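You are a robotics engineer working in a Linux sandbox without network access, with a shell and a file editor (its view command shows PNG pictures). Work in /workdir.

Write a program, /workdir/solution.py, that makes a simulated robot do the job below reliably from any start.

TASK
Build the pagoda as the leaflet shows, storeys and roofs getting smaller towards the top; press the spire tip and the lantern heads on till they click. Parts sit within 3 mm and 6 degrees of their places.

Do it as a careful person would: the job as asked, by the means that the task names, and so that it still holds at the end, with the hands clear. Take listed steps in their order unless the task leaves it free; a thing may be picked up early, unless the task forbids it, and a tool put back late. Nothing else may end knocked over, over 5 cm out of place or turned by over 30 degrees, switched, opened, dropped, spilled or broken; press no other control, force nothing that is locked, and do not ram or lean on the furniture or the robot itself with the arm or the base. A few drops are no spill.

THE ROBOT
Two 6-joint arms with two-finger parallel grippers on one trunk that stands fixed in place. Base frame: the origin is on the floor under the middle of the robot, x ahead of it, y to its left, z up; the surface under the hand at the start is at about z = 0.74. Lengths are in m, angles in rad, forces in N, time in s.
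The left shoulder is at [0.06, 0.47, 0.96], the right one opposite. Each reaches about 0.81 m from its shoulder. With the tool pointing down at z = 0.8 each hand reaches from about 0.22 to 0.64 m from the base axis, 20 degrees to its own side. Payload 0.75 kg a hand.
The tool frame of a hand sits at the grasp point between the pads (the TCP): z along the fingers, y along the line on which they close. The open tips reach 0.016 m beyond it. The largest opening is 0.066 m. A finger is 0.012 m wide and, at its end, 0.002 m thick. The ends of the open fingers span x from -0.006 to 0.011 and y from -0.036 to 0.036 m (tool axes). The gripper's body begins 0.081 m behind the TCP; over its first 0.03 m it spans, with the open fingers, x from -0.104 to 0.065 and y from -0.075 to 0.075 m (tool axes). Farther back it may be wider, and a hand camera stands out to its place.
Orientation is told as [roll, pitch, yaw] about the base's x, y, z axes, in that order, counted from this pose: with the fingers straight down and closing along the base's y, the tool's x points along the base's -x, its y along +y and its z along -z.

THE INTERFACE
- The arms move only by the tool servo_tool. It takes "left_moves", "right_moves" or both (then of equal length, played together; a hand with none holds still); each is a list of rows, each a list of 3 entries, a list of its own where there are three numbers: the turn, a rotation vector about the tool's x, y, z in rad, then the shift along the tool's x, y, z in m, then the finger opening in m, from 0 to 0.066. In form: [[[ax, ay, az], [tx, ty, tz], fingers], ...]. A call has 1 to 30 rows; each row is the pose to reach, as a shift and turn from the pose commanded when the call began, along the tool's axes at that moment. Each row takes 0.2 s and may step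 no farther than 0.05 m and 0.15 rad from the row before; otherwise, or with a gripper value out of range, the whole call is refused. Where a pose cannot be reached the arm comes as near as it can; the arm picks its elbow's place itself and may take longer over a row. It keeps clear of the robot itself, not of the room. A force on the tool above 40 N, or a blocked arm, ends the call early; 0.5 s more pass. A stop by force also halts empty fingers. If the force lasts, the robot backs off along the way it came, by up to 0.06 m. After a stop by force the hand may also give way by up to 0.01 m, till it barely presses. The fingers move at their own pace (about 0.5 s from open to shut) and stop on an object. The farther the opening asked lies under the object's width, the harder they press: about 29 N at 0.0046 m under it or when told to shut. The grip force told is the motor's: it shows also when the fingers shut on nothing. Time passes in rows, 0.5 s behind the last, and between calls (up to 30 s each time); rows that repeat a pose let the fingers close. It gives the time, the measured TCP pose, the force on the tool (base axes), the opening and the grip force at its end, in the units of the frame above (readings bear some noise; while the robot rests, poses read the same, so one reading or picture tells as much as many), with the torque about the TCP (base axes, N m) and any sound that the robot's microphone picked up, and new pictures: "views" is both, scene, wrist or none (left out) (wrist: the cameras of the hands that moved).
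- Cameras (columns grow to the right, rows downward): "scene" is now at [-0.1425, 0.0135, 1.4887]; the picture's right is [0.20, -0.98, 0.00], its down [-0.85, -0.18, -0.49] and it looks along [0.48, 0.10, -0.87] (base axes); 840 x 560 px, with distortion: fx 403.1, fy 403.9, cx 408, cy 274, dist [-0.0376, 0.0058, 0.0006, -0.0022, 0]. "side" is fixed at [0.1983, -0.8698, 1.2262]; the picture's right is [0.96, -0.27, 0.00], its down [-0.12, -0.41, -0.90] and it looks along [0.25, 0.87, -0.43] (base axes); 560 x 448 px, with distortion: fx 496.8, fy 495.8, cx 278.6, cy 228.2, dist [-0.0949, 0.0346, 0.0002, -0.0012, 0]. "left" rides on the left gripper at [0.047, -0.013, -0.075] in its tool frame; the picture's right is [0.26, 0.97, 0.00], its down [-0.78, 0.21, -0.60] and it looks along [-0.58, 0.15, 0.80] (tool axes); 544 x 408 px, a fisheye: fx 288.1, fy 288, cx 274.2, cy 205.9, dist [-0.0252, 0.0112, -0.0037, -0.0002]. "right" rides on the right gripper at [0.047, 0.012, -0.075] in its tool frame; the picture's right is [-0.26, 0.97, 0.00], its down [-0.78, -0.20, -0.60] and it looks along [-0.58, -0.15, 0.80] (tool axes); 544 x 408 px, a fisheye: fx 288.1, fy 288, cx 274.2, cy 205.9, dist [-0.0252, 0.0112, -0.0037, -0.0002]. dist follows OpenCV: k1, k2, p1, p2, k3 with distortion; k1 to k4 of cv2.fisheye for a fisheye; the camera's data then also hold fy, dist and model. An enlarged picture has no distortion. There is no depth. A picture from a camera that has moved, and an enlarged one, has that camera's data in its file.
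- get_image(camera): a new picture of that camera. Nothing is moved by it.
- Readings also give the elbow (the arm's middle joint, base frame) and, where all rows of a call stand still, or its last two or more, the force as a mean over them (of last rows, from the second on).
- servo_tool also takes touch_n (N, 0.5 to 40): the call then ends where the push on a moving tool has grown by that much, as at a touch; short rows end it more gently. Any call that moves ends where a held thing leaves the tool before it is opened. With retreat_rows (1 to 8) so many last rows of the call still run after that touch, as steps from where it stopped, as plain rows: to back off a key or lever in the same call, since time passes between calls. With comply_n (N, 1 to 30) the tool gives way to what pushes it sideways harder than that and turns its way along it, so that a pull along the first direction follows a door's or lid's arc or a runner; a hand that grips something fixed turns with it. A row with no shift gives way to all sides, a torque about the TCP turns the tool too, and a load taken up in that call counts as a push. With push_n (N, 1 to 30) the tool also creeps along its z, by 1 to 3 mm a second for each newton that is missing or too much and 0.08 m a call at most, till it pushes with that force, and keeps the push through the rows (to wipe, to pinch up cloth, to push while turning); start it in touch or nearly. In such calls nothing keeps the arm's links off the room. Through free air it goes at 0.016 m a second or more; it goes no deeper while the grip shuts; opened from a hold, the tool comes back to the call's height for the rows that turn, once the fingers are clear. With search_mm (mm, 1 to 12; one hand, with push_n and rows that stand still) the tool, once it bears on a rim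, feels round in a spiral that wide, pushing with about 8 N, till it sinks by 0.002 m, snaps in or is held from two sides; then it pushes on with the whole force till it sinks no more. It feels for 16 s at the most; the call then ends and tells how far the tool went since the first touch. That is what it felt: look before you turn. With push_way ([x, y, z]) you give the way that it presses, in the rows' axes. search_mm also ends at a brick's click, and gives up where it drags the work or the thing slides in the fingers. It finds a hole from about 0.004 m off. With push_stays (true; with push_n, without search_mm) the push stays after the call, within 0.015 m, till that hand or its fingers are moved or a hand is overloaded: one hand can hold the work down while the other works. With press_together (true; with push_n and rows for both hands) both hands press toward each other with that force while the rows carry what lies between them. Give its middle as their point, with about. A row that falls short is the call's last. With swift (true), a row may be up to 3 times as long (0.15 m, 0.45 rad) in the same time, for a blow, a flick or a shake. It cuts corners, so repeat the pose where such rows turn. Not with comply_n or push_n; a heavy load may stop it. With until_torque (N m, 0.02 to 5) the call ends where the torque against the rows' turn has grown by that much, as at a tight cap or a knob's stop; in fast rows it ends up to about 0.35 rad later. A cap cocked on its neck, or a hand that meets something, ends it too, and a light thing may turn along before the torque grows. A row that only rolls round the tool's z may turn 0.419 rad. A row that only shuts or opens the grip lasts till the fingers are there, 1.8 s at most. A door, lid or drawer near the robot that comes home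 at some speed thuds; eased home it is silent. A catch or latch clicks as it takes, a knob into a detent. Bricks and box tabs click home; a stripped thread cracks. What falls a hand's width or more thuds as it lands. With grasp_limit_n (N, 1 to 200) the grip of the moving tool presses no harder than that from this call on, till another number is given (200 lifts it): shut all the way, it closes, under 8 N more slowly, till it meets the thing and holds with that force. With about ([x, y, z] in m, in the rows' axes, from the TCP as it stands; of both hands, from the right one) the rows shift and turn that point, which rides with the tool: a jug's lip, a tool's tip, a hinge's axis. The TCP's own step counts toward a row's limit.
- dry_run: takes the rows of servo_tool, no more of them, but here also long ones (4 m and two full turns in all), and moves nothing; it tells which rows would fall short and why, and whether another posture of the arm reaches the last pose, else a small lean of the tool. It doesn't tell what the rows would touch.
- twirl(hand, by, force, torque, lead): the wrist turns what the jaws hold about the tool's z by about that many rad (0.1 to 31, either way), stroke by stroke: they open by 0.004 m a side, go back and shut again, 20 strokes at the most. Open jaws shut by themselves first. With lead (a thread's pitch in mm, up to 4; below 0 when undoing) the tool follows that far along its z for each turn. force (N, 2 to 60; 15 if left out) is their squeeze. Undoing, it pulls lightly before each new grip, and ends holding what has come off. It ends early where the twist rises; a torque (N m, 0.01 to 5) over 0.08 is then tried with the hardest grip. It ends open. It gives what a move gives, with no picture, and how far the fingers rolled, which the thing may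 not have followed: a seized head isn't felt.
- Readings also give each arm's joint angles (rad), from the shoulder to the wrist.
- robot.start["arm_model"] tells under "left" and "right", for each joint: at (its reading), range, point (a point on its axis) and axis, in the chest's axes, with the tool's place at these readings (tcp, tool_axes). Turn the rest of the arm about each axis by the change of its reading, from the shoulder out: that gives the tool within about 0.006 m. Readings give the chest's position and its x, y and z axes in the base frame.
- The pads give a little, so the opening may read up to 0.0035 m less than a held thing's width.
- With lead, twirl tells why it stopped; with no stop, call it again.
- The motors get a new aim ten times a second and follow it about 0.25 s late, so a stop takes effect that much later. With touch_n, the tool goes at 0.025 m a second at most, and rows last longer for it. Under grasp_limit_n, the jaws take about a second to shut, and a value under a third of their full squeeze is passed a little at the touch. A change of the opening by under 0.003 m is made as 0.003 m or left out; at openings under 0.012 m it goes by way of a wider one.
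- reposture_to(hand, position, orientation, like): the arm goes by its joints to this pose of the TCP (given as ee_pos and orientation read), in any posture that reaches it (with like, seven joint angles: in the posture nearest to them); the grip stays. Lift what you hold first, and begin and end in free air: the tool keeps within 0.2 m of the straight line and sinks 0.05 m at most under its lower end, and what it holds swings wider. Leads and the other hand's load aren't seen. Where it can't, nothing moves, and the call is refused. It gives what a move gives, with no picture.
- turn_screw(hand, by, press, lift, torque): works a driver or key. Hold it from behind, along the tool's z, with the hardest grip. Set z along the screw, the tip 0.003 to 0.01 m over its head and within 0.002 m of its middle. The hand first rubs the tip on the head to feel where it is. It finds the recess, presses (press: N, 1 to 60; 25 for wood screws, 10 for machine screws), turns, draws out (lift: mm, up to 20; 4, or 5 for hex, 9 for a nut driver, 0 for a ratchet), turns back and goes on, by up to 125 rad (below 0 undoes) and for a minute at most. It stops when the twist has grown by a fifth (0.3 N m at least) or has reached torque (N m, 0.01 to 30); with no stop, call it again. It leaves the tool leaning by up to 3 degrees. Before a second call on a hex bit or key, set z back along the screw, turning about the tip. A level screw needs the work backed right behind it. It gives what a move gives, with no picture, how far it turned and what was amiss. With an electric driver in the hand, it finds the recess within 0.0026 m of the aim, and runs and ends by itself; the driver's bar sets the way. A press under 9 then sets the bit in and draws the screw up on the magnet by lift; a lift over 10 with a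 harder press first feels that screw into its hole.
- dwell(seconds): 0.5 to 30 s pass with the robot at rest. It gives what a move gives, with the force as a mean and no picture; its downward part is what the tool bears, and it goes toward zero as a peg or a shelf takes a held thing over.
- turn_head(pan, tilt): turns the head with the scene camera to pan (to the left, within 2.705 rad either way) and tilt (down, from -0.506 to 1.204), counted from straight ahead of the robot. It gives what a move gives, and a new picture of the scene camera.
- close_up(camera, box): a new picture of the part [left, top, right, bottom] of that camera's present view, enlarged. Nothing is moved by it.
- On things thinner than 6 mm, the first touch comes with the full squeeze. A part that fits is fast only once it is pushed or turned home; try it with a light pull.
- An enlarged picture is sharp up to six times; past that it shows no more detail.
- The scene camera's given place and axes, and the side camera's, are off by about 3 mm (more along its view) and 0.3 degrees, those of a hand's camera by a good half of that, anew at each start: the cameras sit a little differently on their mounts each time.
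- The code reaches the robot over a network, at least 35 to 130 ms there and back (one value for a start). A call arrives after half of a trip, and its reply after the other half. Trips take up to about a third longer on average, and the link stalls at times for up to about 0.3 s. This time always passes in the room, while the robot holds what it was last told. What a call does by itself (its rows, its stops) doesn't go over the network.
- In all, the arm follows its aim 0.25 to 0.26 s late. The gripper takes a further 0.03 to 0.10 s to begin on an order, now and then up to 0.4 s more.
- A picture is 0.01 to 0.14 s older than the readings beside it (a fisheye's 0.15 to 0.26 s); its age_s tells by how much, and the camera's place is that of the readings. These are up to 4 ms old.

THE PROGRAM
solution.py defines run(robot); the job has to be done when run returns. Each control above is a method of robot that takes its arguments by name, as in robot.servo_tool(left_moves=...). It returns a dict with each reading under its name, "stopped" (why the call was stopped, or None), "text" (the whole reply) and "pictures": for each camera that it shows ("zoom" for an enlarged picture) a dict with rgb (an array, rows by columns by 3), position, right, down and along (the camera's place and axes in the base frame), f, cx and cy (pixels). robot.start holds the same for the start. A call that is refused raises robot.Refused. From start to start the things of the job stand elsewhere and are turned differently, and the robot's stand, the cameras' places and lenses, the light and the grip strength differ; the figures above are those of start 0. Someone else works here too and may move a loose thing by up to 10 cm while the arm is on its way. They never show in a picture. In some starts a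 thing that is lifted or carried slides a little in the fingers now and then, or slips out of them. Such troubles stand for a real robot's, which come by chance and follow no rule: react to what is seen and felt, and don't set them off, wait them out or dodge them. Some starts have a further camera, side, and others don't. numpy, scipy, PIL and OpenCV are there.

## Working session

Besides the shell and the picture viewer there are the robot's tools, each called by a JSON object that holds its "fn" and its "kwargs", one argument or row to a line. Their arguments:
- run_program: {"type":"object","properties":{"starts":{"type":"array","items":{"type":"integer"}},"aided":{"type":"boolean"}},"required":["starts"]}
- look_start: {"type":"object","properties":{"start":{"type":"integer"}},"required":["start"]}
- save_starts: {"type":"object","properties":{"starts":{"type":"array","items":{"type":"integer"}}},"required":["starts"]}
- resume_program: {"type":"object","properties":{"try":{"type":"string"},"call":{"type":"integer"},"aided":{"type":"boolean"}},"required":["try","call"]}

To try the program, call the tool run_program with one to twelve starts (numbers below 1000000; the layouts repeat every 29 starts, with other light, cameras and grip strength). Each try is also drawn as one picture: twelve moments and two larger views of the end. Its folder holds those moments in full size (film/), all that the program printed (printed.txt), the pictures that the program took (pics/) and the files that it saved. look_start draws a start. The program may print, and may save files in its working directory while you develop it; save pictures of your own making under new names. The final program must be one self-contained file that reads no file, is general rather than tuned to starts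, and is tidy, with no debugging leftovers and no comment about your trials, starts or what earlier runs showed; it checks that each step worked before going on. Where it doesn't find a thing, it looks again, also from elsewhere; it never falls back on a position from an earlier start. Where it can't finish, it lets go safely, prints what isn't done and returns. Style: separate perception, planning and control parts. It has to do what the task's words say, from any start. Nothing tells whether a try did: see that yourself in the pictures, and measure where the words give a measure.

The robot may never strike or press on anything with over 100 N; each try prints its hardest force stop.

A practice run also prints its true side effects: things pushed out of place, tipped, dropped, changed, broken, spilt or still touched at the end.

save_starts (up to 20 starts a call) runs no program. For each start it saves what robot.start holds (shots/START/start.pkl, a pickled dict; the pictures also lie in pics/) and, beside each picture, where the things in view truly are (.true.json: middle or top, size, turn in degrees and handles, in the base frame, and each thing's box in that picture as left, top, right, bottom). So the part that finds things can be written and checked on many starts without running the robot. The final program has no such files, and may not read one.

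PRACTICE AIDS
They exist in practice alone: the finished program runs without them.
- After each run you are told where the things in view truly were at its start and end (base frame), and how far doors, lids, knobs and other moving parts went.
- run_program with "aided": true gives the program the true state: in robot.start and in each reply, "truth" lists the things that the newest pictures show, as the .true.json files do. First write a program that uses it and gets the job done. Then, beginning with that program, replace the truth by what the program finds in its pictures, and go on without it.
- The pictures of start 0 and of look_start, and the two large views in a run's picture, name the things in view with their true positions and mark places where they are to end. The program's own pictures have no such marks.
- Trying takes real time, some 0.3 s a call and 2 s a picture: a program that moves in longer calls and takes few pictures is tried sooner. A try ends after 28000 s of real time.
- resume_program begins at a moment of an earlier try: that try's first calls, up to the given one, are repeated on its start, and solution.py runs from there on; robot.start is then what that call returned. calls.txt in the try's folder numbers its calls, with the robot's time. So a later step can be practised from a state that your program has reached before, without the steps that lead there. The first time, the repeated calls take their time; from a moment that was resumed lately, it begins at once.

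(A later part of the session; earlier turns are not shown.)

View /workdir/pics/x.png

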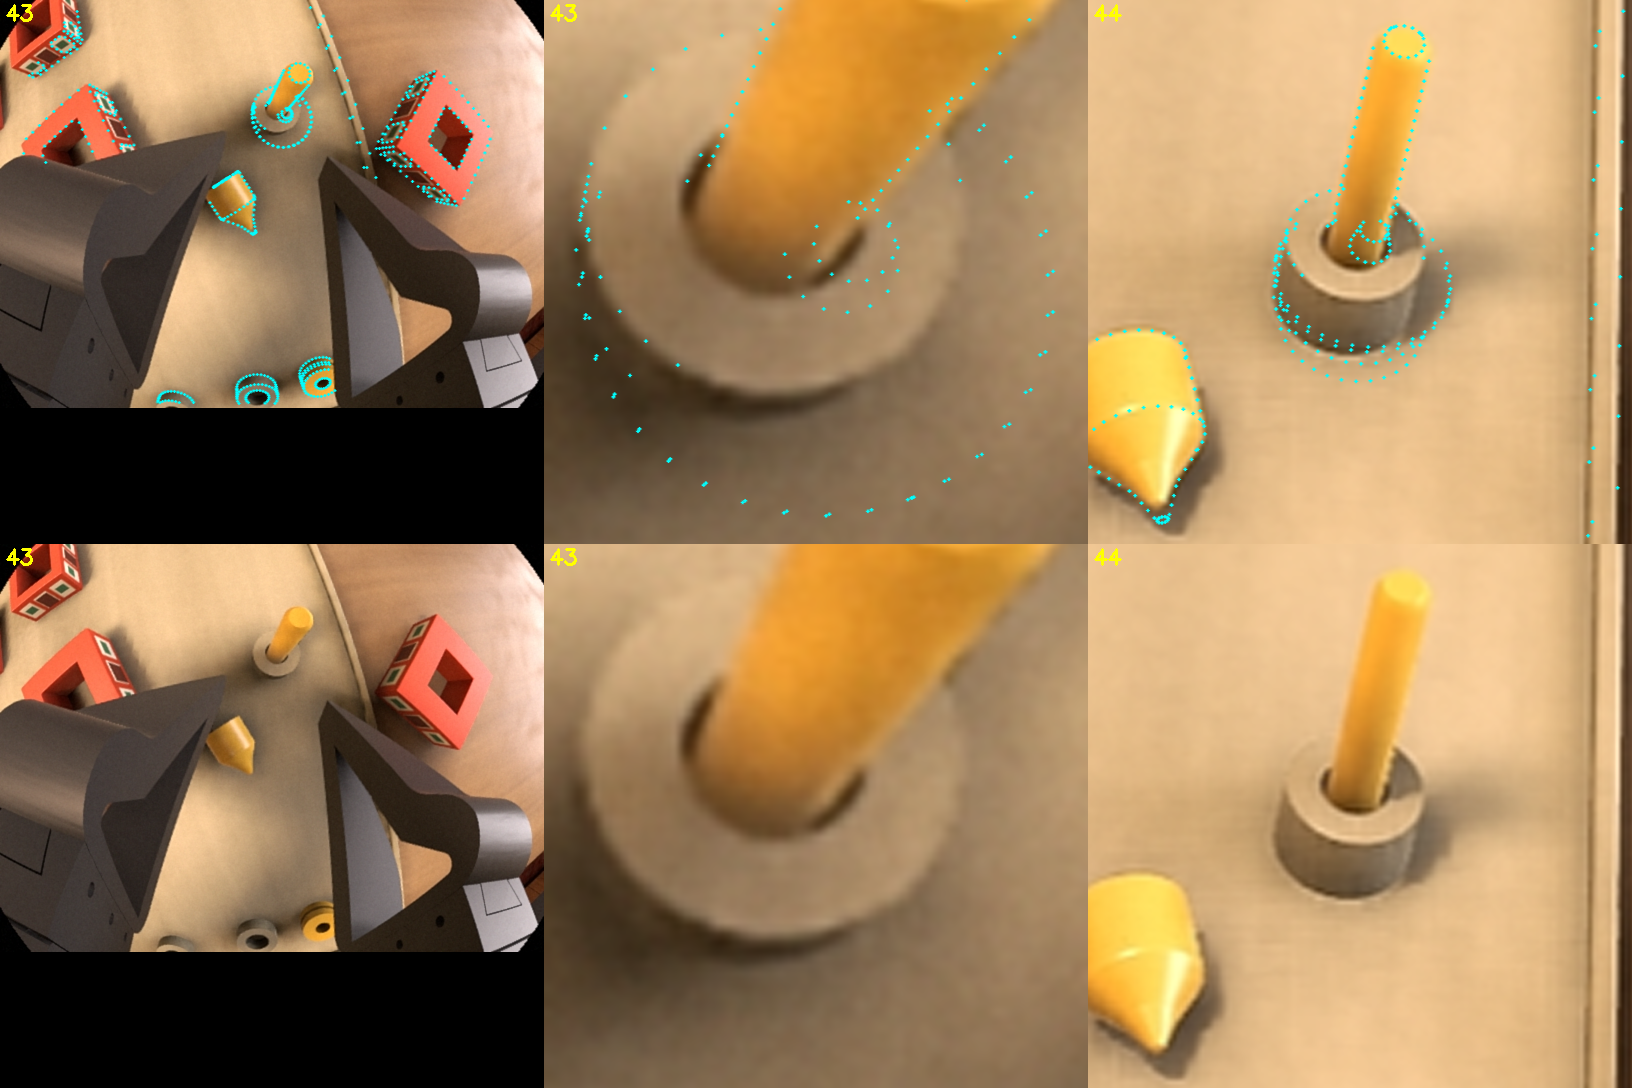

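```bash
cd /workdir; wc -l src/*; cat mk.sh
```

```text
  118 src/s0_geometry.py
  280 src/s1_models.py
  286 src/s2_perception.py
  356 src/s3_world.py
  347 src/s4_planning.py
  231 src/s5_control.py
  338 src/s6_job.py
 1956 total
#!/bin/bash
# mk.sh final | mk.sh [settings]
cd /workdir; cat src/s[0-9]_*.py > solution.py
if [ "$1" != final ]; then cat dev/debug.py >> solution.py; echo "RESUME=None; SKIP=None; STOP_AT=None; MAX_RECOVER=6" >> solution.py; echo "$1" >> solution.py; fi
python -c "import ast;ast.parse(open('/workdir/solution.py').read())"
```

```bash
cd /workdir; cat src/s0_geometry.py src/s1_models.py
```

```text
"""Builds the model pagoda with two arms, guided by the head camera and the hand cameras.

The file has six parts: geometry, models of the kit and the robot, perception, planning, control, the job.
Lengths are in metres, except in the models, which are drawn in millimetres.
"""
import contextlib
import itertools
from dataclasses import dataclass, field

import cv2
import numpy as np
from scipy.spatial import ConvexHull
from scipy.spatial.transform import Rotation

# ======================================================================================================
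# Geometry
# ======================================================================================================

MM = 1e-3
DEG = np.pi / 180
UP = np.array([0.0, 0.0, 1.0])
SIDES = ("left", "right")
SHOULDER = {"left": np.array([0.06, 0.47, 0.96]), "right": np.array([0.06, -0.47, 0.96])}
UPPER_ARM, FOREARM, HAND, CRANK = 0.30594, 0.3, 0.1997, 0.1974
JOINT_LOW = np.array([-3.05, -1.815, 0.035, -3.05, -1.83, -3.05])
JOINT_HIGH = np.array([3.05, 1.222, 3.107, 3.05, 2.2, 3.05])
TOOL_DOWN = np.diag([-1.0, 1.0, -1.0, 1.0])
norm = np.linalg.norm


def shift(x=0.0, y=0.0, z=0.0):
    pose = np.eye(4)
    pose[:3, 3] = x, y, z
    return pose


def spin(axis, angle):
    """Rotation about axis 0, 1 or 2; an array of angles gives an array of poses."""
    pose = np.zeros(np.shape(angle) + (4, 4)) + np.eye(4)
    i, j = (axis + 1) % 3, (axis + 2) % 3
    pose[..., i, i] = pose[..., j, j] = np.cos(angle)
    pose[..., j, i], pose[..., i, j] = np.sin(angle), -np.sin(angle)
    return pose


def invert(pose):
    return np.linalg.inv(pose)


def apply(pose, points):
    return points @ np.swapaxes(pose[..., :3, :3], -1, -2) + pose[..., None, :3, 3]


def spot(pose, point):
    return pose[..., :3, :3] @ point + pose[..., :3, 3]


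def twist(step):
    """The pose for a shift and a rotation vector."""
    pose = shift(*step[:3])
    pose[:3, :3] = cv2.Rodrigues(np.array(step[3:], float))[0]
    return pose


def untwist(pose):
    return np.r_[pose[:3, 3], Rotation.from_matrix(pose[:3, :3]).as_rotvec()]


def adjoint(pose):
    """Carries small steps from the axes of a pose to the axes it is given in."""
    carry = np.zeros((6, 6))
    carry[:3, :3] = carry[3:, 3:] = pose[:3, :3]
    carry[:3, 3:] = np.cross(pose[:3, 3], pose[:3, :3], axisb=0, axisc=0)
    return carry


def spread(x, y, z, roll, pitch, yaw):
    """Covariance of a pose from standard deviations in millimetres and degrees."""
    return np.diag(np.r_[np.array([x, y, z]) * MM, np.array([roll, pitch, yaw]) * DEG] ** 2)


def links(side, q):
    """The frames behind the six joints, and the tool's."""
    waist = shift(*SHOULDER[side]) @ spin(2, q[..., 0])
    upper = waist @ spin(1, q[..., 1] + CRANK)
    elbow = upper @ shift(z=UPPER_ARM) @ spin(1, q[..., 2] - CRANK)
    roll = elbow @ spin(2, q[..., 3])
    pitch = roll @ shift(z=FOREARM) @ spin(1, q[..., 4])
    wrist = pitch @ spin(2, q[..., 5])
    return waist, upper, elbow, roll, pitch, wrist, wrist @ shift(z=HAND)


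def forward(side, q):
    return links(side, q)[-1]


def inverse(side, tool):
    """Joint angles for tool poses, with elbow up and wrist bent forwards; the arm stretches if it must."""
    wrist = tool[..., :3, 3] - HAND * tool[..., :3, 2] - SHOULDER[side]
    cosine = ((wrist ** 2).sum(-1) - UPPER_ARM ** 2 - FOREARM ** 2) / (2 * UPPER_ARM * FOREARM)
    bend = np.arccos(np.clip(cosine, -1, 1))
    waist = np.arctan2(wrist[..., 1], wrist[..., 0])
    lean = (np.arctan2(norm(wrist[..., :2], axis=-1), wrist[..., 2])
            - np.arctan2(FOREARM * np.sin(bend), UPPER_ARM + FOREARM * np.cos(bend)))
    rest = spin(1, -lean - bend) @ spin(2, -waist) @ tool
    return np.stack([waist, lean - CRANK, bend + CRANK, np.arctan2(rest[..., 1, 2], rest[..., 0, 2]),
                     np.arccos(np.clip(rest[..., 2, 2], -1, 1)),
                     np.arctan2(rest[..., 2, 1], -rest[..., 2, 0])], -1)


def arm_jacobian(side, q, point=None):
    """Motion of a point on the tool (the TCP if none is given) per joint, in the base's axes."""
    *frames, tool = links(side, q)
    axes = np.array([frame[:3, k] for frame, k in zip(frames, (2, 1, 1, 2, 1, 2))])
    levers = (tool[:3, 3] if point is None else point) - np.array([frame[:3, 3] for frame in frames])
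    return np.hstack([np.cross(axes, levers), axes]).T


# ======================================================================================================
# Models of the kit and the robot (drawn in millimetres)
# ======================================================================================================

def rectangle(width, depth, z, y=0.0, x=0.0):
    return np.array([[x + a * width / 2, y + b * depth / 2, z] for a, b in ((-1, -1), (1, -1), (1, 1), (-1, 1))])


class Shape:
    """A rigid thing: samples of its edges, cones that give outlines, and convex solids that fill it."""

    def __init__(self):
        self.points, self.tangents, self.corners = np.zeros((3, 0, 3))
        self.cones, self.solids, self.pieces = [], [], []

    def _add(self, points, tangents):
        self.points = np.vstack([self.points, points * MM])
        self.tangents = np.vstack([self.tangents, np.broadcast_to(tangents, points.shape)])

    def line(self, a, b, count=None):
        a, b = np.array(a, float), np.array(b, float)
        count = count or int(np.clip(1.3 * np.sqrt(norm(b - a)), 2, 24))
        share = 0.05 + 0.9 * (np.arange(count)[:, None] + 0.5) / count
        self._add(a + share * (b - a), (b - a) / norm(b - a))

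    def loop(self, corners):
        for a, b in zip(corners, np.roll(corners, -1, 0)):
            self.line(a, b)

    def circle(self, radius, z, x=0.0, y=0.0):
        angle = np.linspace(0, 2 * np.pi, int(10 + 2 * radius), endpoint=False)
        cos, sin = np.cos(angle), np.sin(angle)
        self._add(np.c_[x + radius * cos, y + radius * sin, z + 0 * cos], np.c_[-sin, cos, 0 * cos])
        return self

    def solid(self, *corners):
        corners = np.vstack(corners) * MM
        self.solids.append(np.unique(ConvexHull(corners).equations.round(7), axis=0))
        self.pieces.append(corners)
        self.corners = np.vstack(self.pieces)
        return self

    def block(self, low, high):
        self.loop(low)
        self.loop(high)
        for a, b in zip(low, high):
            self.line(a, b)
        return self.solid(low, high)

    def lathe(self, *profile, rims=None, x=0.0, y=0.0):
        """A turned body from (radius, height) pairs; rims lists the pairs that are sharp edges."""
        angle = np.arange(16) * np.pi / 8
        for index, (radius, z) in enumerate(profile):
            if rims is None or index in rims:
                self.circle(radius, z, x, y)
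        for low, high in zip(profile, profile[1:]):
            self.cones.append(np.r_[low, high, x, y] * MM)
            self.solid(*[np.c_[x + 0.99 * r * np.cos(angle), y + 0.99 * r * np.sin(angle), z + 0 * angle]
                         for r, z in (low, high)])
        return self

    def peg(self, z, y=0.0):
        low, neck, top = (rectangle(w, w, z + h, y) for w, h in ((23.7, 0), (23.7, 7.5), (21.3, 10)))
        self.block(low, neck).loop(top)
        return self.solid(neck, top)

    @property
    def centre(self):
        return (self.corners.min(0) + self.corners.max(0)) / 2

    @property
    def radius(self):
        return norm(self.corners - self.centre, axis=1).max()

    def outline(self, eye):
        """Edge samples and their directions, with the outlines of round faces as seen from the eye."""
        points, tangents = [self.points], [self.tangents]
        for r0, z0, r1, z1, x, y in self.cones:
            cosine = (r0 + (r1 - r0) / (z1 - z0) * (eye[2] - z0)) / (norm(eye[:2] - [x, y]) + 1e-9)
            count = int(2 + (z1 - z0) / 0.0025)
            share = (np.arange(count)[:, None] + 0.5) / count
            for sign in (-1, 1) if abs(cosine) < 1 else ():
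                angle = np.arctan2(eye[1] - y, eye[0] - x) + sign * np.arccos(cosine)
                a, b = (np.array([x + r * np.cos(angle), y + r * np.sin(angle), z]) for r, z in ((r0, z0), (r1, z1)))
                points.append(a + share * (b - a))
                tangents.append(np.tile((b - a) / norm(b - a), (count, 1)))
        return np.vstack(points), np.vstack(tangents)

    def hides(self, eye, points, grow=-0.1 * MM):
        """Which points lie behind this shape, seen from the eye."""
        hidden = np.zeros(len(points), bool)
        for planes in self.solids:
            near = planes[:, :3] @ eye + planes[:, 3] - grow
            far = points @ planes[:, :3].T + planes[:, 3] - grow
            crossing = near / (near - far + 1e-12)
            enter = np.where(near > 0, np.where(far > 0, 2, crossing), 0).max(1)
            leave = np.where((near <= 0) & (far > 0), crossing, 1).min(1)
            hidden |= enter < leave
        return hidden

    def distance(self, points):
        """A lower bound on the distance of points from this shape; below zero inside it."""
        return np.min([(points @ planes[:, :3].T + planes[:, 3]).max(-1) for planes in self.solids], 0)


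def base_shape():
    shape = Shape().block(rectangle(166, 176, 4), rectangle(166, 176, 14))
    shape.solid(rectangle(170, 180, 0), rectangle(170, 180, 4)).loop(rectangle(170, 180, 4))
    shape.block(rectangle(84, 84, 14, 25), rectangle(84, 84, 30, 25)).peg(30, 25)
    shape.loop(rectangle(32.8, 24.8, 14, -30.5))
    for x in (-62, 62):
        shape.circle(6.4, 14, x, -68)
    return shape


def stairs_shape():
    shape = Shape()
    shape.loop(rectangle(32, 24, 0))
    for sign in (-1, 1):
        top = np.array([[16, -12, 21], [16, 12, 31], [12, 12, 31], [12, -12, 21]]) * [sign, 1, 1]
        shape.solid(top, top * [1, 1, 0]).loop(top)
        for corner in top[:2]:
            shape.line(corner, corner * [1, 1, 0])
    for step in range(4):
        y, z = 6 * step - 12, 14 + 4 * step
        shape.line([-12, y, z], [12, y, z])
        shape.line([-12, y + 6, z], [12, y + 6, z])
        shape.solid(*[rectangle(24, 12 - y, height, (12 + y) / 2) for height in (0, z)])
    return shape


def storey_shape(width):
    shape = Shape().block(rectangle(width, width, 0), rectangle(width, width, 24))
    for z in (0, 24):
        shape.loop(rectangle(24.7, 24.7, z))
    for quarter in spin(2, np.arange(4) * np.pi / 2):
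        for a, b in ((0.19, 0.43), (-0.19, -0.43)):
            window = [[x * width, -width / 2, z] for x, z in ((a, 3.3), (b, 3.3), (b, 19.3), (a, 19.3))]
            for corner, following in zip(window, np.roll(window, -1, 0)):
                shape.line(spot(quarter, corner), spot(quarter, following), 3)
    return shape


def roof_shape(width, top):
    shape, along = Shape(), np.linspace(-1, 1, 11)
    eave = np.c_[along * width / 2, np.full(11, -width / 2), 12 + 4.2 * abs(along) ** 3]
    for edge in apply(spin(2, np.arange(4) * np.pi / 2), eave):
        for a, b in zip(edge, edge[1:]):
            shape.line(a, b, 2)
    shape.solid(rectangle(width - 1, width - 1, 8), rectangle(width - 1, width - 1, 11.5), rectangle(23, 23, 21.5))
    shape.solid(rectangle(23.7, 23.7, 0), rectangle(23.7, 23.7, 8))
    if top:
        shape.lathe((11.9, 22), (11.9, 38)).circle(4.3, 38)
        return shape
    return shape.peg(22)


def tray_shape(length, width, holders=()):
    shape = Shape().solid(rectangle(length, width, 0), rectangle(length, width, 6))
    for inset, z in ((0, 0), (0, 9.6), (7, 9.6), (7, 6)):
        shape.loop(rectangle(length - inset, width - inset, z))
    for sign in (-1, 1):
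        shape.solid(*[rectangle(length, 3.5, z, y=sign * (width - 3.5) / 2) for z in (6, 9.6)])
        shape.solid(*[rectangle(3.5, width, z, x=sign * (length - 3.5) / 2) for z in (6, 9.6)])
    for x, y, radius, bore, top in holders:
        shape.lathe((radius, 6), (radius, top), x=x, y=y).circle(bore, top, x, y)
    return shape


def leaflet_shape():
    shape = Shape()
    face = np.array([[x, y, z] for x, z, side in ((-74, 3, 1), (74, 260, -1)) for y in (-210 * side, 210 * side)])
    shape.loop(face)
    return shape.solid(face, face * [1, 1, 0])


def finger_point(sign, opening, x, z, outward=0.0):
    return [x, sign * (opening / MM / 2 - 0.16 + 0.096 * (16 - z) + outward), z]


def hand_shape(opening):
    """The gripper in the tool's axes. Only the fingers have edges: they calibrate the hand camera."""
    shape = Shape()
    for sign in (-1, 1):
        toe, heel, back, front, toe_out, heel_out, back_out, front_out, eye, eye_back, eye_front = (
            finger_point(sign, opening, *where) for where in (
                (9.1, 15.5), (-0.8, 15.5), (-24, -50), (20, -40), (9.1, 15.5, 1.6), (-0.8, 15.5, 1.6),
                (-24, -50, 22), (20, -40, 20.7), (2.55, -3.6), (-15.8, -55), (13.1, -42)))
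        for a, b in ((toe, heel), (heel, back), (toe, front), (toe_out, front_out), (eye, eye_back),
                     (eye, eye_front)):
            shape.line(a, b)
        shape.solid(toe, heel, back, front, toe_out, heel_out, back_out, front_out)
        shape.solid(*[finger_point(sign, opening, x, z, outward) for outward in (0, 22) for x, z in (
            (20, -41), (29, -50), (30, -58), (22, -82), (-18, -82), (-26, -55))])
    shape.solid(rectangle(60, 150, -82), rectangle(70, 150, -115))
    shape.solid(rectangle(50, 46, -83, x=-80), rectangle(90, 46, -150, x=-60))
    return shape.solid(rectangle(60, 50, -115), rectangle(60, 50, -220))


def hand_probes(opening):
    """Balls (x, y, z, radius) that cover the gripper, with a safety margin that grows away from the tips."""
    balls = []
    for sign, z in itertools.product((-1, 1), (15.5, 11, 6, 0, -8, -18, -30, -42, -55, -70)):
        rise = 15.5 - max(z, -50)
        for x in np.linspace(-0.8 - 0.355 * rise, 9.1 + 0.2 * rise + 7 * (z < -45), 3):
            balls += [finger_point(sign, opening, x, z, outward) + [0.05 * rise]
                      for outward in (0, min(1.6 + 0.35 * rise, 22))]
    balls += [[x, y, -98, 22] for x in (-17, 17) for y in (-60, -30, 0, 30, 60)]
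    balls += [[53, y, -83, 19] for y in (-10, 10)] + [[-80, 0, -108, 36], [-55, 0, -128, 32]]
    balls += [[0, 0, z, 42] for z in (-135, -170, -205)]
    return np.array(balls) * MM


def grips(heights, depth, quarter=0):
    """Tool poses on a part: all leans about the closing line, camera to either side, at several heights."""
    return np.array([spin(2, quarter * np.pi / 2) @ shift(z=height * MM) @ spin(1, lean * DEG) @ TOOL_DOWN
                     @ shift(-3.6 * MM, 0, (depth - 15.5) * MM)
                     for height in heights for lean in range(-165, 181, 15)])


def resting(shape, *attitudes):
    """Poses in which the shape lies on the plane z = 0, with its centre over the origin."""
    return [shift(*-spot(pose, shape.centre)[:2], -apply(pose, shape.corners)[:, 2].min()) @ pose
            for pose in attitudes]


@dataclass(eq=False)
class Kind:
    """A type of thing. Its first `usual` rests are those it is normally found in; it is pressed on at `knob`."""
    shape: Shape
    colours: tuple
    folds: int = 1
    width: float = 0.0
    grips: np.ndarray = None
    attitudes: tuple = (np.eye(4),)
    usual: int = 1
    wobble: float = 0.2
    knob: float = 0.0
    rests: list = field(init=False)
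    turns: np.ndarray = field(init=False)

    def __post_init__(self):
        self.rests = resting(self.shape, *self.attitudes)
        self.turns = spin(2, np.arange(self.folds) * 2 * np.pi / self.folds)

    def looseness(self, rest, slide):
        """Covariance of a thing at rest whose place along the floor is known to so many millimetres."""
        carry = adjoint(invert(rest))
        return carry @ spread(slide, slide, 0.2 + 0.7 * self.wobble, self.wobble, self.wobble, 5) @ carry.T


ROUND = 24
UPRIGHT, LYING, UPSIDE_DOWN = spin(1, np.array([0, 90, 180]) * DEG)
KINDS = {
    "base": Kind(base_shape(), ("grass", "stone")),
    "leaflet": Kind(leaflet_shape(), ("paper",)),
    "roof tray": Kind(tray_shape(340, 270), ("tray",), 2),
    "parts tray": Kind(tray_shape(320, 260, ((-115, -35, 12, 6.8, 15), (-115, 20, 12, 6.8, 15),
                                             (30, -90, 10, 4.9, 20))), ("tray",)),
    "stairs": Kind(stairs_shape(), ("stone",), 1, 0.032,
                   np.vstack([grips((19, 21), 3.5, 1), grips((19, 21), 3.5, 3)])),
    "post": Kind(Shape().lathe((6, 0), (6, 30)).lathe((3.5, 30), (3.5, 37.2), (2.5, 39), rims=(0, 2)),
                 ("stone",), ROUND, 0.012, np.vstack([grips((24,), 5), grips((23,), 2.5)]), (UPRIGHT, LYING)),
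    "head": Kind(Shape().lathe((10.5, 0), (10.5, 10.7), rims=(0,)).circle(10.77, 4.9).circle(10.77, 9)
                 .lathe((12.7, 10.7), (12.7, 11.9), (2.9, 19), (2, 23)), ("stone", "gold"), ROUND, 0.025,
                 grips((8, 10, 12), 5), (UPRIGHT, spin(1, 78 * DEG), spin(1, 134 * DEG)), knob=19),
    "spire": Kind(Shape().lathe((2.8, 0), (3.95, 1.8), (3.95, 60.2), (2.8, 62), rims=(0, 3)), ("gold",), ROUND,
                  0.0079, np.vstack([grips((28, 50), 6), grips((36,), 2.5)]), (UPRIGHT, LYING), wobble=1.5),
    "ring": Kind(Shape().lathe((11.4, 0), (11.4, 12)).circle(4.4, 0).circle(4.4, 12).circle(11.4, 5).circle(11.4, 7),
                 ("gold",), ROUND, 0.0228, grips((6.3, 8, 9.5), 3.5), (UPRIGHT, LYING)),
    "tip": Kind(Shape().lathe((8.9, 0), (8.9, 13.3), (3.4, 20.5), (0.8, 26.7), rims=(0, 1, 3)).circle(4, 0),
                ("gold",), ROUND, 0.0178, grips((8, 10), 4), (LYING, UPRIGHT), 2, knob=20.5),
}
for level in range(5):
    KINDS[f"storey {level + 1}"] = Kind(storey_shape(56 - 5 * level), ("red",), 4, (56 - 5 * level) * MM,
                                        grips((13,), 6), (UPRIGHT, LYING, UPSIDE_DOWN))
    KINDS[f"roof {level + 1}"] = Kind(roof_shape(112 - 10 * level, level == 4), ("slate",), 4, 0.0237,
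                                      grips((31.5,), 6) if level == 4 else grips((27.5, 29, 30.5), 3.5), wobble=2.5)
```

```bash
cd /workdir; cat src/s5_control.py
```

```text
# ======================================================================================================
# Control
# ======================================================================================================

# How far each joint stays behind its aim after turning forwards, and backwards; refined while the arm works.
USUAL_LAG = np.array([[-5, 7, 4, -3, -3, -4], [5, 35, 14, 3, 2, 4]]) * 1e-3
STICKING = np.array([1.5, 1.0, 2.0, 3.0, 2.5, 4.0]) * 1e-3
RUN_UPS = np.array(list(itertools.product((-1, 1), repeat=6))) * np.array([8, 12, 10, 16, 18, 16]) * 1e-3
JOINT_STIFFNESS = np.array([43.0, 265.0, 227.0, 10.4, 37.0, 10.4])
TOUCH, SQUARING, HARDEST = 5.5, 17.0, 33.0


class Trouble(Exception):
    """Something isn't as believed. The cure is to back off and look again."""


def read_pose(reply, side):
    pose = shift(*reply[f"{side}_ee_pos"])
    pose[:3, :3] = Rotation.from_euler("xyz", reply[f"{side}_orientation"]).as_matrix()
    return pose @ TOOL_DOWN


class Arm:
    """Moves one arm. Its joints stick, so each is aimed beyond its goal by the lag it has in that direction."""

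    def __init__(self, rig, side):
        self.rig, self.side, self.world = rig, side, rig.world
        self.aim, self.grip = self.reading, 0.066
        self.lags, self.backwards = USUAL_LAG.copy(), np.zeros(6, int)

    @property
    def reading(self):
        return self.world.belief.readings[self.side]

    @property
    def tool(self):
        return self.world.pose(f"{self.side} hand")

    @property
    def force(self):
        """How hard the tool presses down; about 2 N of it are the joints' friction."""
        return self.rig.forces[self.side][2]

    @property
    def lag(self):
        return self.lags[self.backwards, range(6)]

    def reading_for(self, tool):
        belief = self.world.belief
        return inverse(self.side, tool @ invert(belief.local[f"{self.side} hand"])) - belief.offsets[self.side]

    def jacobian(self, point):
        return arm_jacobian(self.side, self.reading + self.world.belief.offsets[self.side], spot(self.tool, point))

    def error(self, goal, point):
        """The way from the tool to a goal, for a point on the tool, in the base's axes."""
        return np.r_[spot(goal, point) - spot(self.tool, point), untwist(goal @ invert(self.tool))[3:]]

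    def send(self, aims, grips=(), rests=2):
        """Plays joint aims, then finger openings, then rows at rest."""
        aims = list(densify(self.side, [self.aim, *aims], 0.035, 0.12)[1:])
        rows = [(aim, self.grip) for aim in aims] + [((aims or [self.aim])[-1], grip) for grip in grips]
        rows += rows[-1:] * rests
        for first in range(0, len(rows), 24):
            chunk, origin = rows[first:first + 24], invert(forward(self.side, self.aim))
            steps = [untwist(origin @ forward(self.side, aim)).tolist() for aim, _ in chunk]
            moves = [[step[3:], step[:3], float(grip)] for step, (_, grip) in zip(steps, chunk)]
            reply = self.rig.call("servo_tool", views="none", **{f"{self.side}_moves": moves})
            self.aim, self.grip = chunk[-1]
            self.heed(reply)

    def set_aim(self, aim):
        """A short move by the joints, which is more exact than rows are."""
        pose = forward(self.side, aim) @ TOOL_DOWN
        reply = self.rig.call("reposture_to", hand=self.side, position=pose[:3, 3].tolist(),
                              orientation=Rotation.from_matrix(pose[:3, :3]).as_euler("xyz").tolist(),
                              like=self.rig.joint_angles[self.side])
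        self.aim = aim
        self.heed(reply)

    def heed(self, reply):
        """A stop is trouble, unless it only tells that empty fingers have come off something they pressed on."""
        reason = reply["stopped"] or "out of reach" * ("out of reach" in reply["text"])
        if reason:
            self.aim = self.reading
            if self.world.held(self.side) or "left the tool" not in reason:
                raise Trouble(f"the {self.side} arm was stopped: {reason}")

    def aims_along(self, path):
        """Aims that lead through joint readings; a joint that turns back first takes up its slack."""
        aims, before, moved = [], self.reading, np.zeros(6, bool)
        for goal in path:
            moving = abs(goal - before) > STICKING
            self.backwards = np.where(moving, goal < before, self.backwards)
            if not aims:
                aims.append(self.aim + 0.8 * moving * (before - self.lag - self.aim))
            before, moved = np.where(moving, goal, before), moved | moving
            aims.append(np.where(moved, before - self.lag, self.aim))
        return aims

    def travel(self, goal):
        """Goes to joint angles by a way that is clear."""
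        way = transit(self.world, self.side, goal, self.grip)
        if way is None:
            raise Trouble(f"the {self.side} arm has no clear way")
        self.send(self.aims_along(self.reading_for(forward(self.side, densify(self.side, way, 0.03, 0.1)[1:]))))

    def line(self, *goals, stride=0.008):
        """Goes in straight lines."""
        poses = [self.tool]
        for goal in goals:
            start = poses[-1]
            way = untwist(invert(start) @ goal)
            count = int(max(norm(way[:3]) / stride, norm(way[3:]) / 0.05)) + 1
            poses += [start @ twist(way * (k + 1) / count) for k in range(count)]
        self.send(self.aims_along(self.reading_for(np.array(poses[1:]))))

    def fingers(self, *openings):
        self.send([], openings, rests=1)

    def step(self, goal, learning=0.0):
        """A short move to joint readings; in free air it can teach the lags."""
        moving = abs(goal - self.reading) > STICKING
        self.set_aim(self.aims_along([goal])[-1])
        self.lags[self.backwards, range(6)] += learning * moving * (self.reading - goal)
        self.lags = np.clip(self.lags, USUAL_LAG - 0.025, USUAL_LAG + 0.025)

    def approach(self, goal, point, onward, leeway):
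        """Brings a point on the tool to its goal, ready to go on in the direction onward.

        Joints that slide come to rest more evenly than joints that are nudged, so each trial takes a run-up.
        The first stops short, as the lags aren't known yet. A tool that has overshot isn't drawn back.
        """
        target, short = (self.reading_for(shift(*-way * onward) @ goal) for way in (0, 0.003))
        astray = norm(RUN_UPS @ self.jacobian(point)[:3].T - 0.009 * onward, axis=1)
        run_up = RUN_UPS[np.argmin(astray + 1.3 * np.maximum(0, np.sign(RUN_UPS) * (short - target)).sum(1))]
        self.step(short - run_up, 0.5)
        self.step(short, 0.9)
        for trial in range(6):
            if trial or norm(np.cross(self.error(goal, point)[:3], onward)) > 1.5 * leeway[0]:
                self.step(target - run_up, 0.5)
            self.step(target, 0.5)
            error = self.error(goal, point)
            if (abs(error) < leeway * (1 + 0.25 * trial)).all() or error[:3] @ onward < -0.002:
                break

    def loaded(self, point, force):
        """The aim that adds this force, and no torque, at a point on the tool."""
        return self.aim + self.jacobian(point)[:3].T @ force / JOINT_STIFFNESS

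    def lower(self, goal, point, firm):
        """Goes down to the goal in short steps, or until something bears a firm push. Tells how far above it ends."""
        height, stuck = -self.error(goal, point)[2], 0
        while height > 1.2 * MM and stuck < 7 and self.force < firm + (0 if stuck else 4):
            if self.force > TOUCH:
                self.set_aim(self.loaded(point, -2.5 * UP))
            else:
                self.step(self.reading_for(raised(goal, max(height - 0.004, 0) - stuck * MM)))
            before, height = height, -self.error(goal, point)[2]
            stuck = stuck + 1 if before - height < MM else 0
        return height

    def press(self, goal, point):
        """Pushes straight down towards the goal, harder and harder until it clicks, then on to set the part square."""
        held_firm = 0
        for _ in range(28):
            reach, error = self.jacobian(point)[:3], self.error(goal, point)[:3]
            firm = self.force > (SQUARING if self.rig.task in self.rig.clicked else HARDEST)
            held_firm += firm
            if held_firm > 2 or norm(error[:2]) > 0.007 or error[2] > 0.005:
                break
            sideways = np.linalg.solve((reach / JOINT_STIFFNESS @ reach.T)[:2, :2], 0.5 * error[:2])
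            self.send([self.loaded(point, np.r_[sideways, 0.0 if firm else -3.0])], rests=1)
        for _ in range(6):
            if self.force > 2 * TOUCH:
                self.send([self.aim + 0.4 * (self.reading - self.lag - self.aim)], rests=1)

    def relax(self):
        """Takes the load off the joints without moving."""
        self.set_aim(self.reading - self.lags.mean(0))


class Rig:
    """The robot, with the world as its readings and pictures tell it. A click counts for the part named by task."""

    def __init__(self, robot):
        self.robot, start = robot, robot.start
        self.joint_angles, self.forces = {}, {}
        self.task, self.clicked, self.thudded = None, set(), False
        self.world = World({side: (read_pose(start, side), given_pose(start["pictures"][side])) for side in SIDES})
        self.take(start)
        self.arms = {side: Arm(self, side) for side in SIDES}
        self.views = {side: View(side, start["pictures"][side]) for side in SIDES}

    def take(self, reply):
        for side in SIDES:
            if f"{side}_ee_pos" in reply:
                self.world.read_arm(side, inverse(side, read_pose(reply, side)), reply[f"{side}_grip_width"])
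                self.joint_angles[side] = list(reply[f"{side}_joint angles"])
                self.forces[side] = reply[f"{side}_ft_force"]
        heard = reply["text"].partition("heard:")[2].partition("\n")[0]
        if "click" in heard or "snap" in heard:
            self.clicked.add(self.task)
        self.thudded |= "thud" in heard
        return reply

    def call(self, control, **arguments):
        try:
            return self.take(getattr(self.robot, control)(**arguments))
        except self.robot.Refused as refusal:
            raise Trouble(f"{control} was refused: {refusal}") from refusal

    def picture(self, camera):
        self.views[camera] = View(camera, self.call("get_image", camera=camera)["pictures"][camera])
        return self.views[camera]

    def close_up(self, camera, points, columns=1, rows=1):
        """An enlarged picture, in so many tiles, of the part of a camera's view that holds these points."""
        wide = self.views[camera]
        pixels = np.clip(wide.pixels(apply(invert(self.world.pose(camera)), points)), 0, wide.size)
        low, high, count = pixels.min(0), pixels.max(0), np.array([columns, rows])
        aspect = np.array([1.0, 2 / 3 if camera == "scene" else 1.0])
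        size = np.minimum(aspect * max(100, (((high - low) / count + 12) / aspect).max()), wide.size)
        tiles = []
        for index in itertools.product(range(columns), range(rows)):
            corner = np.clip(low + (high - low) * (np.array(index) + 0.5) / count - size / 2, 0, wide.size - size)
            box = [int(value) for value in np.r_[corner, corner + size]]
            tiles.append(self.call("close_up", camera=camera, box=box)["pictures"]["zoom"])
        return View(camera, mosaic(tiles))
```

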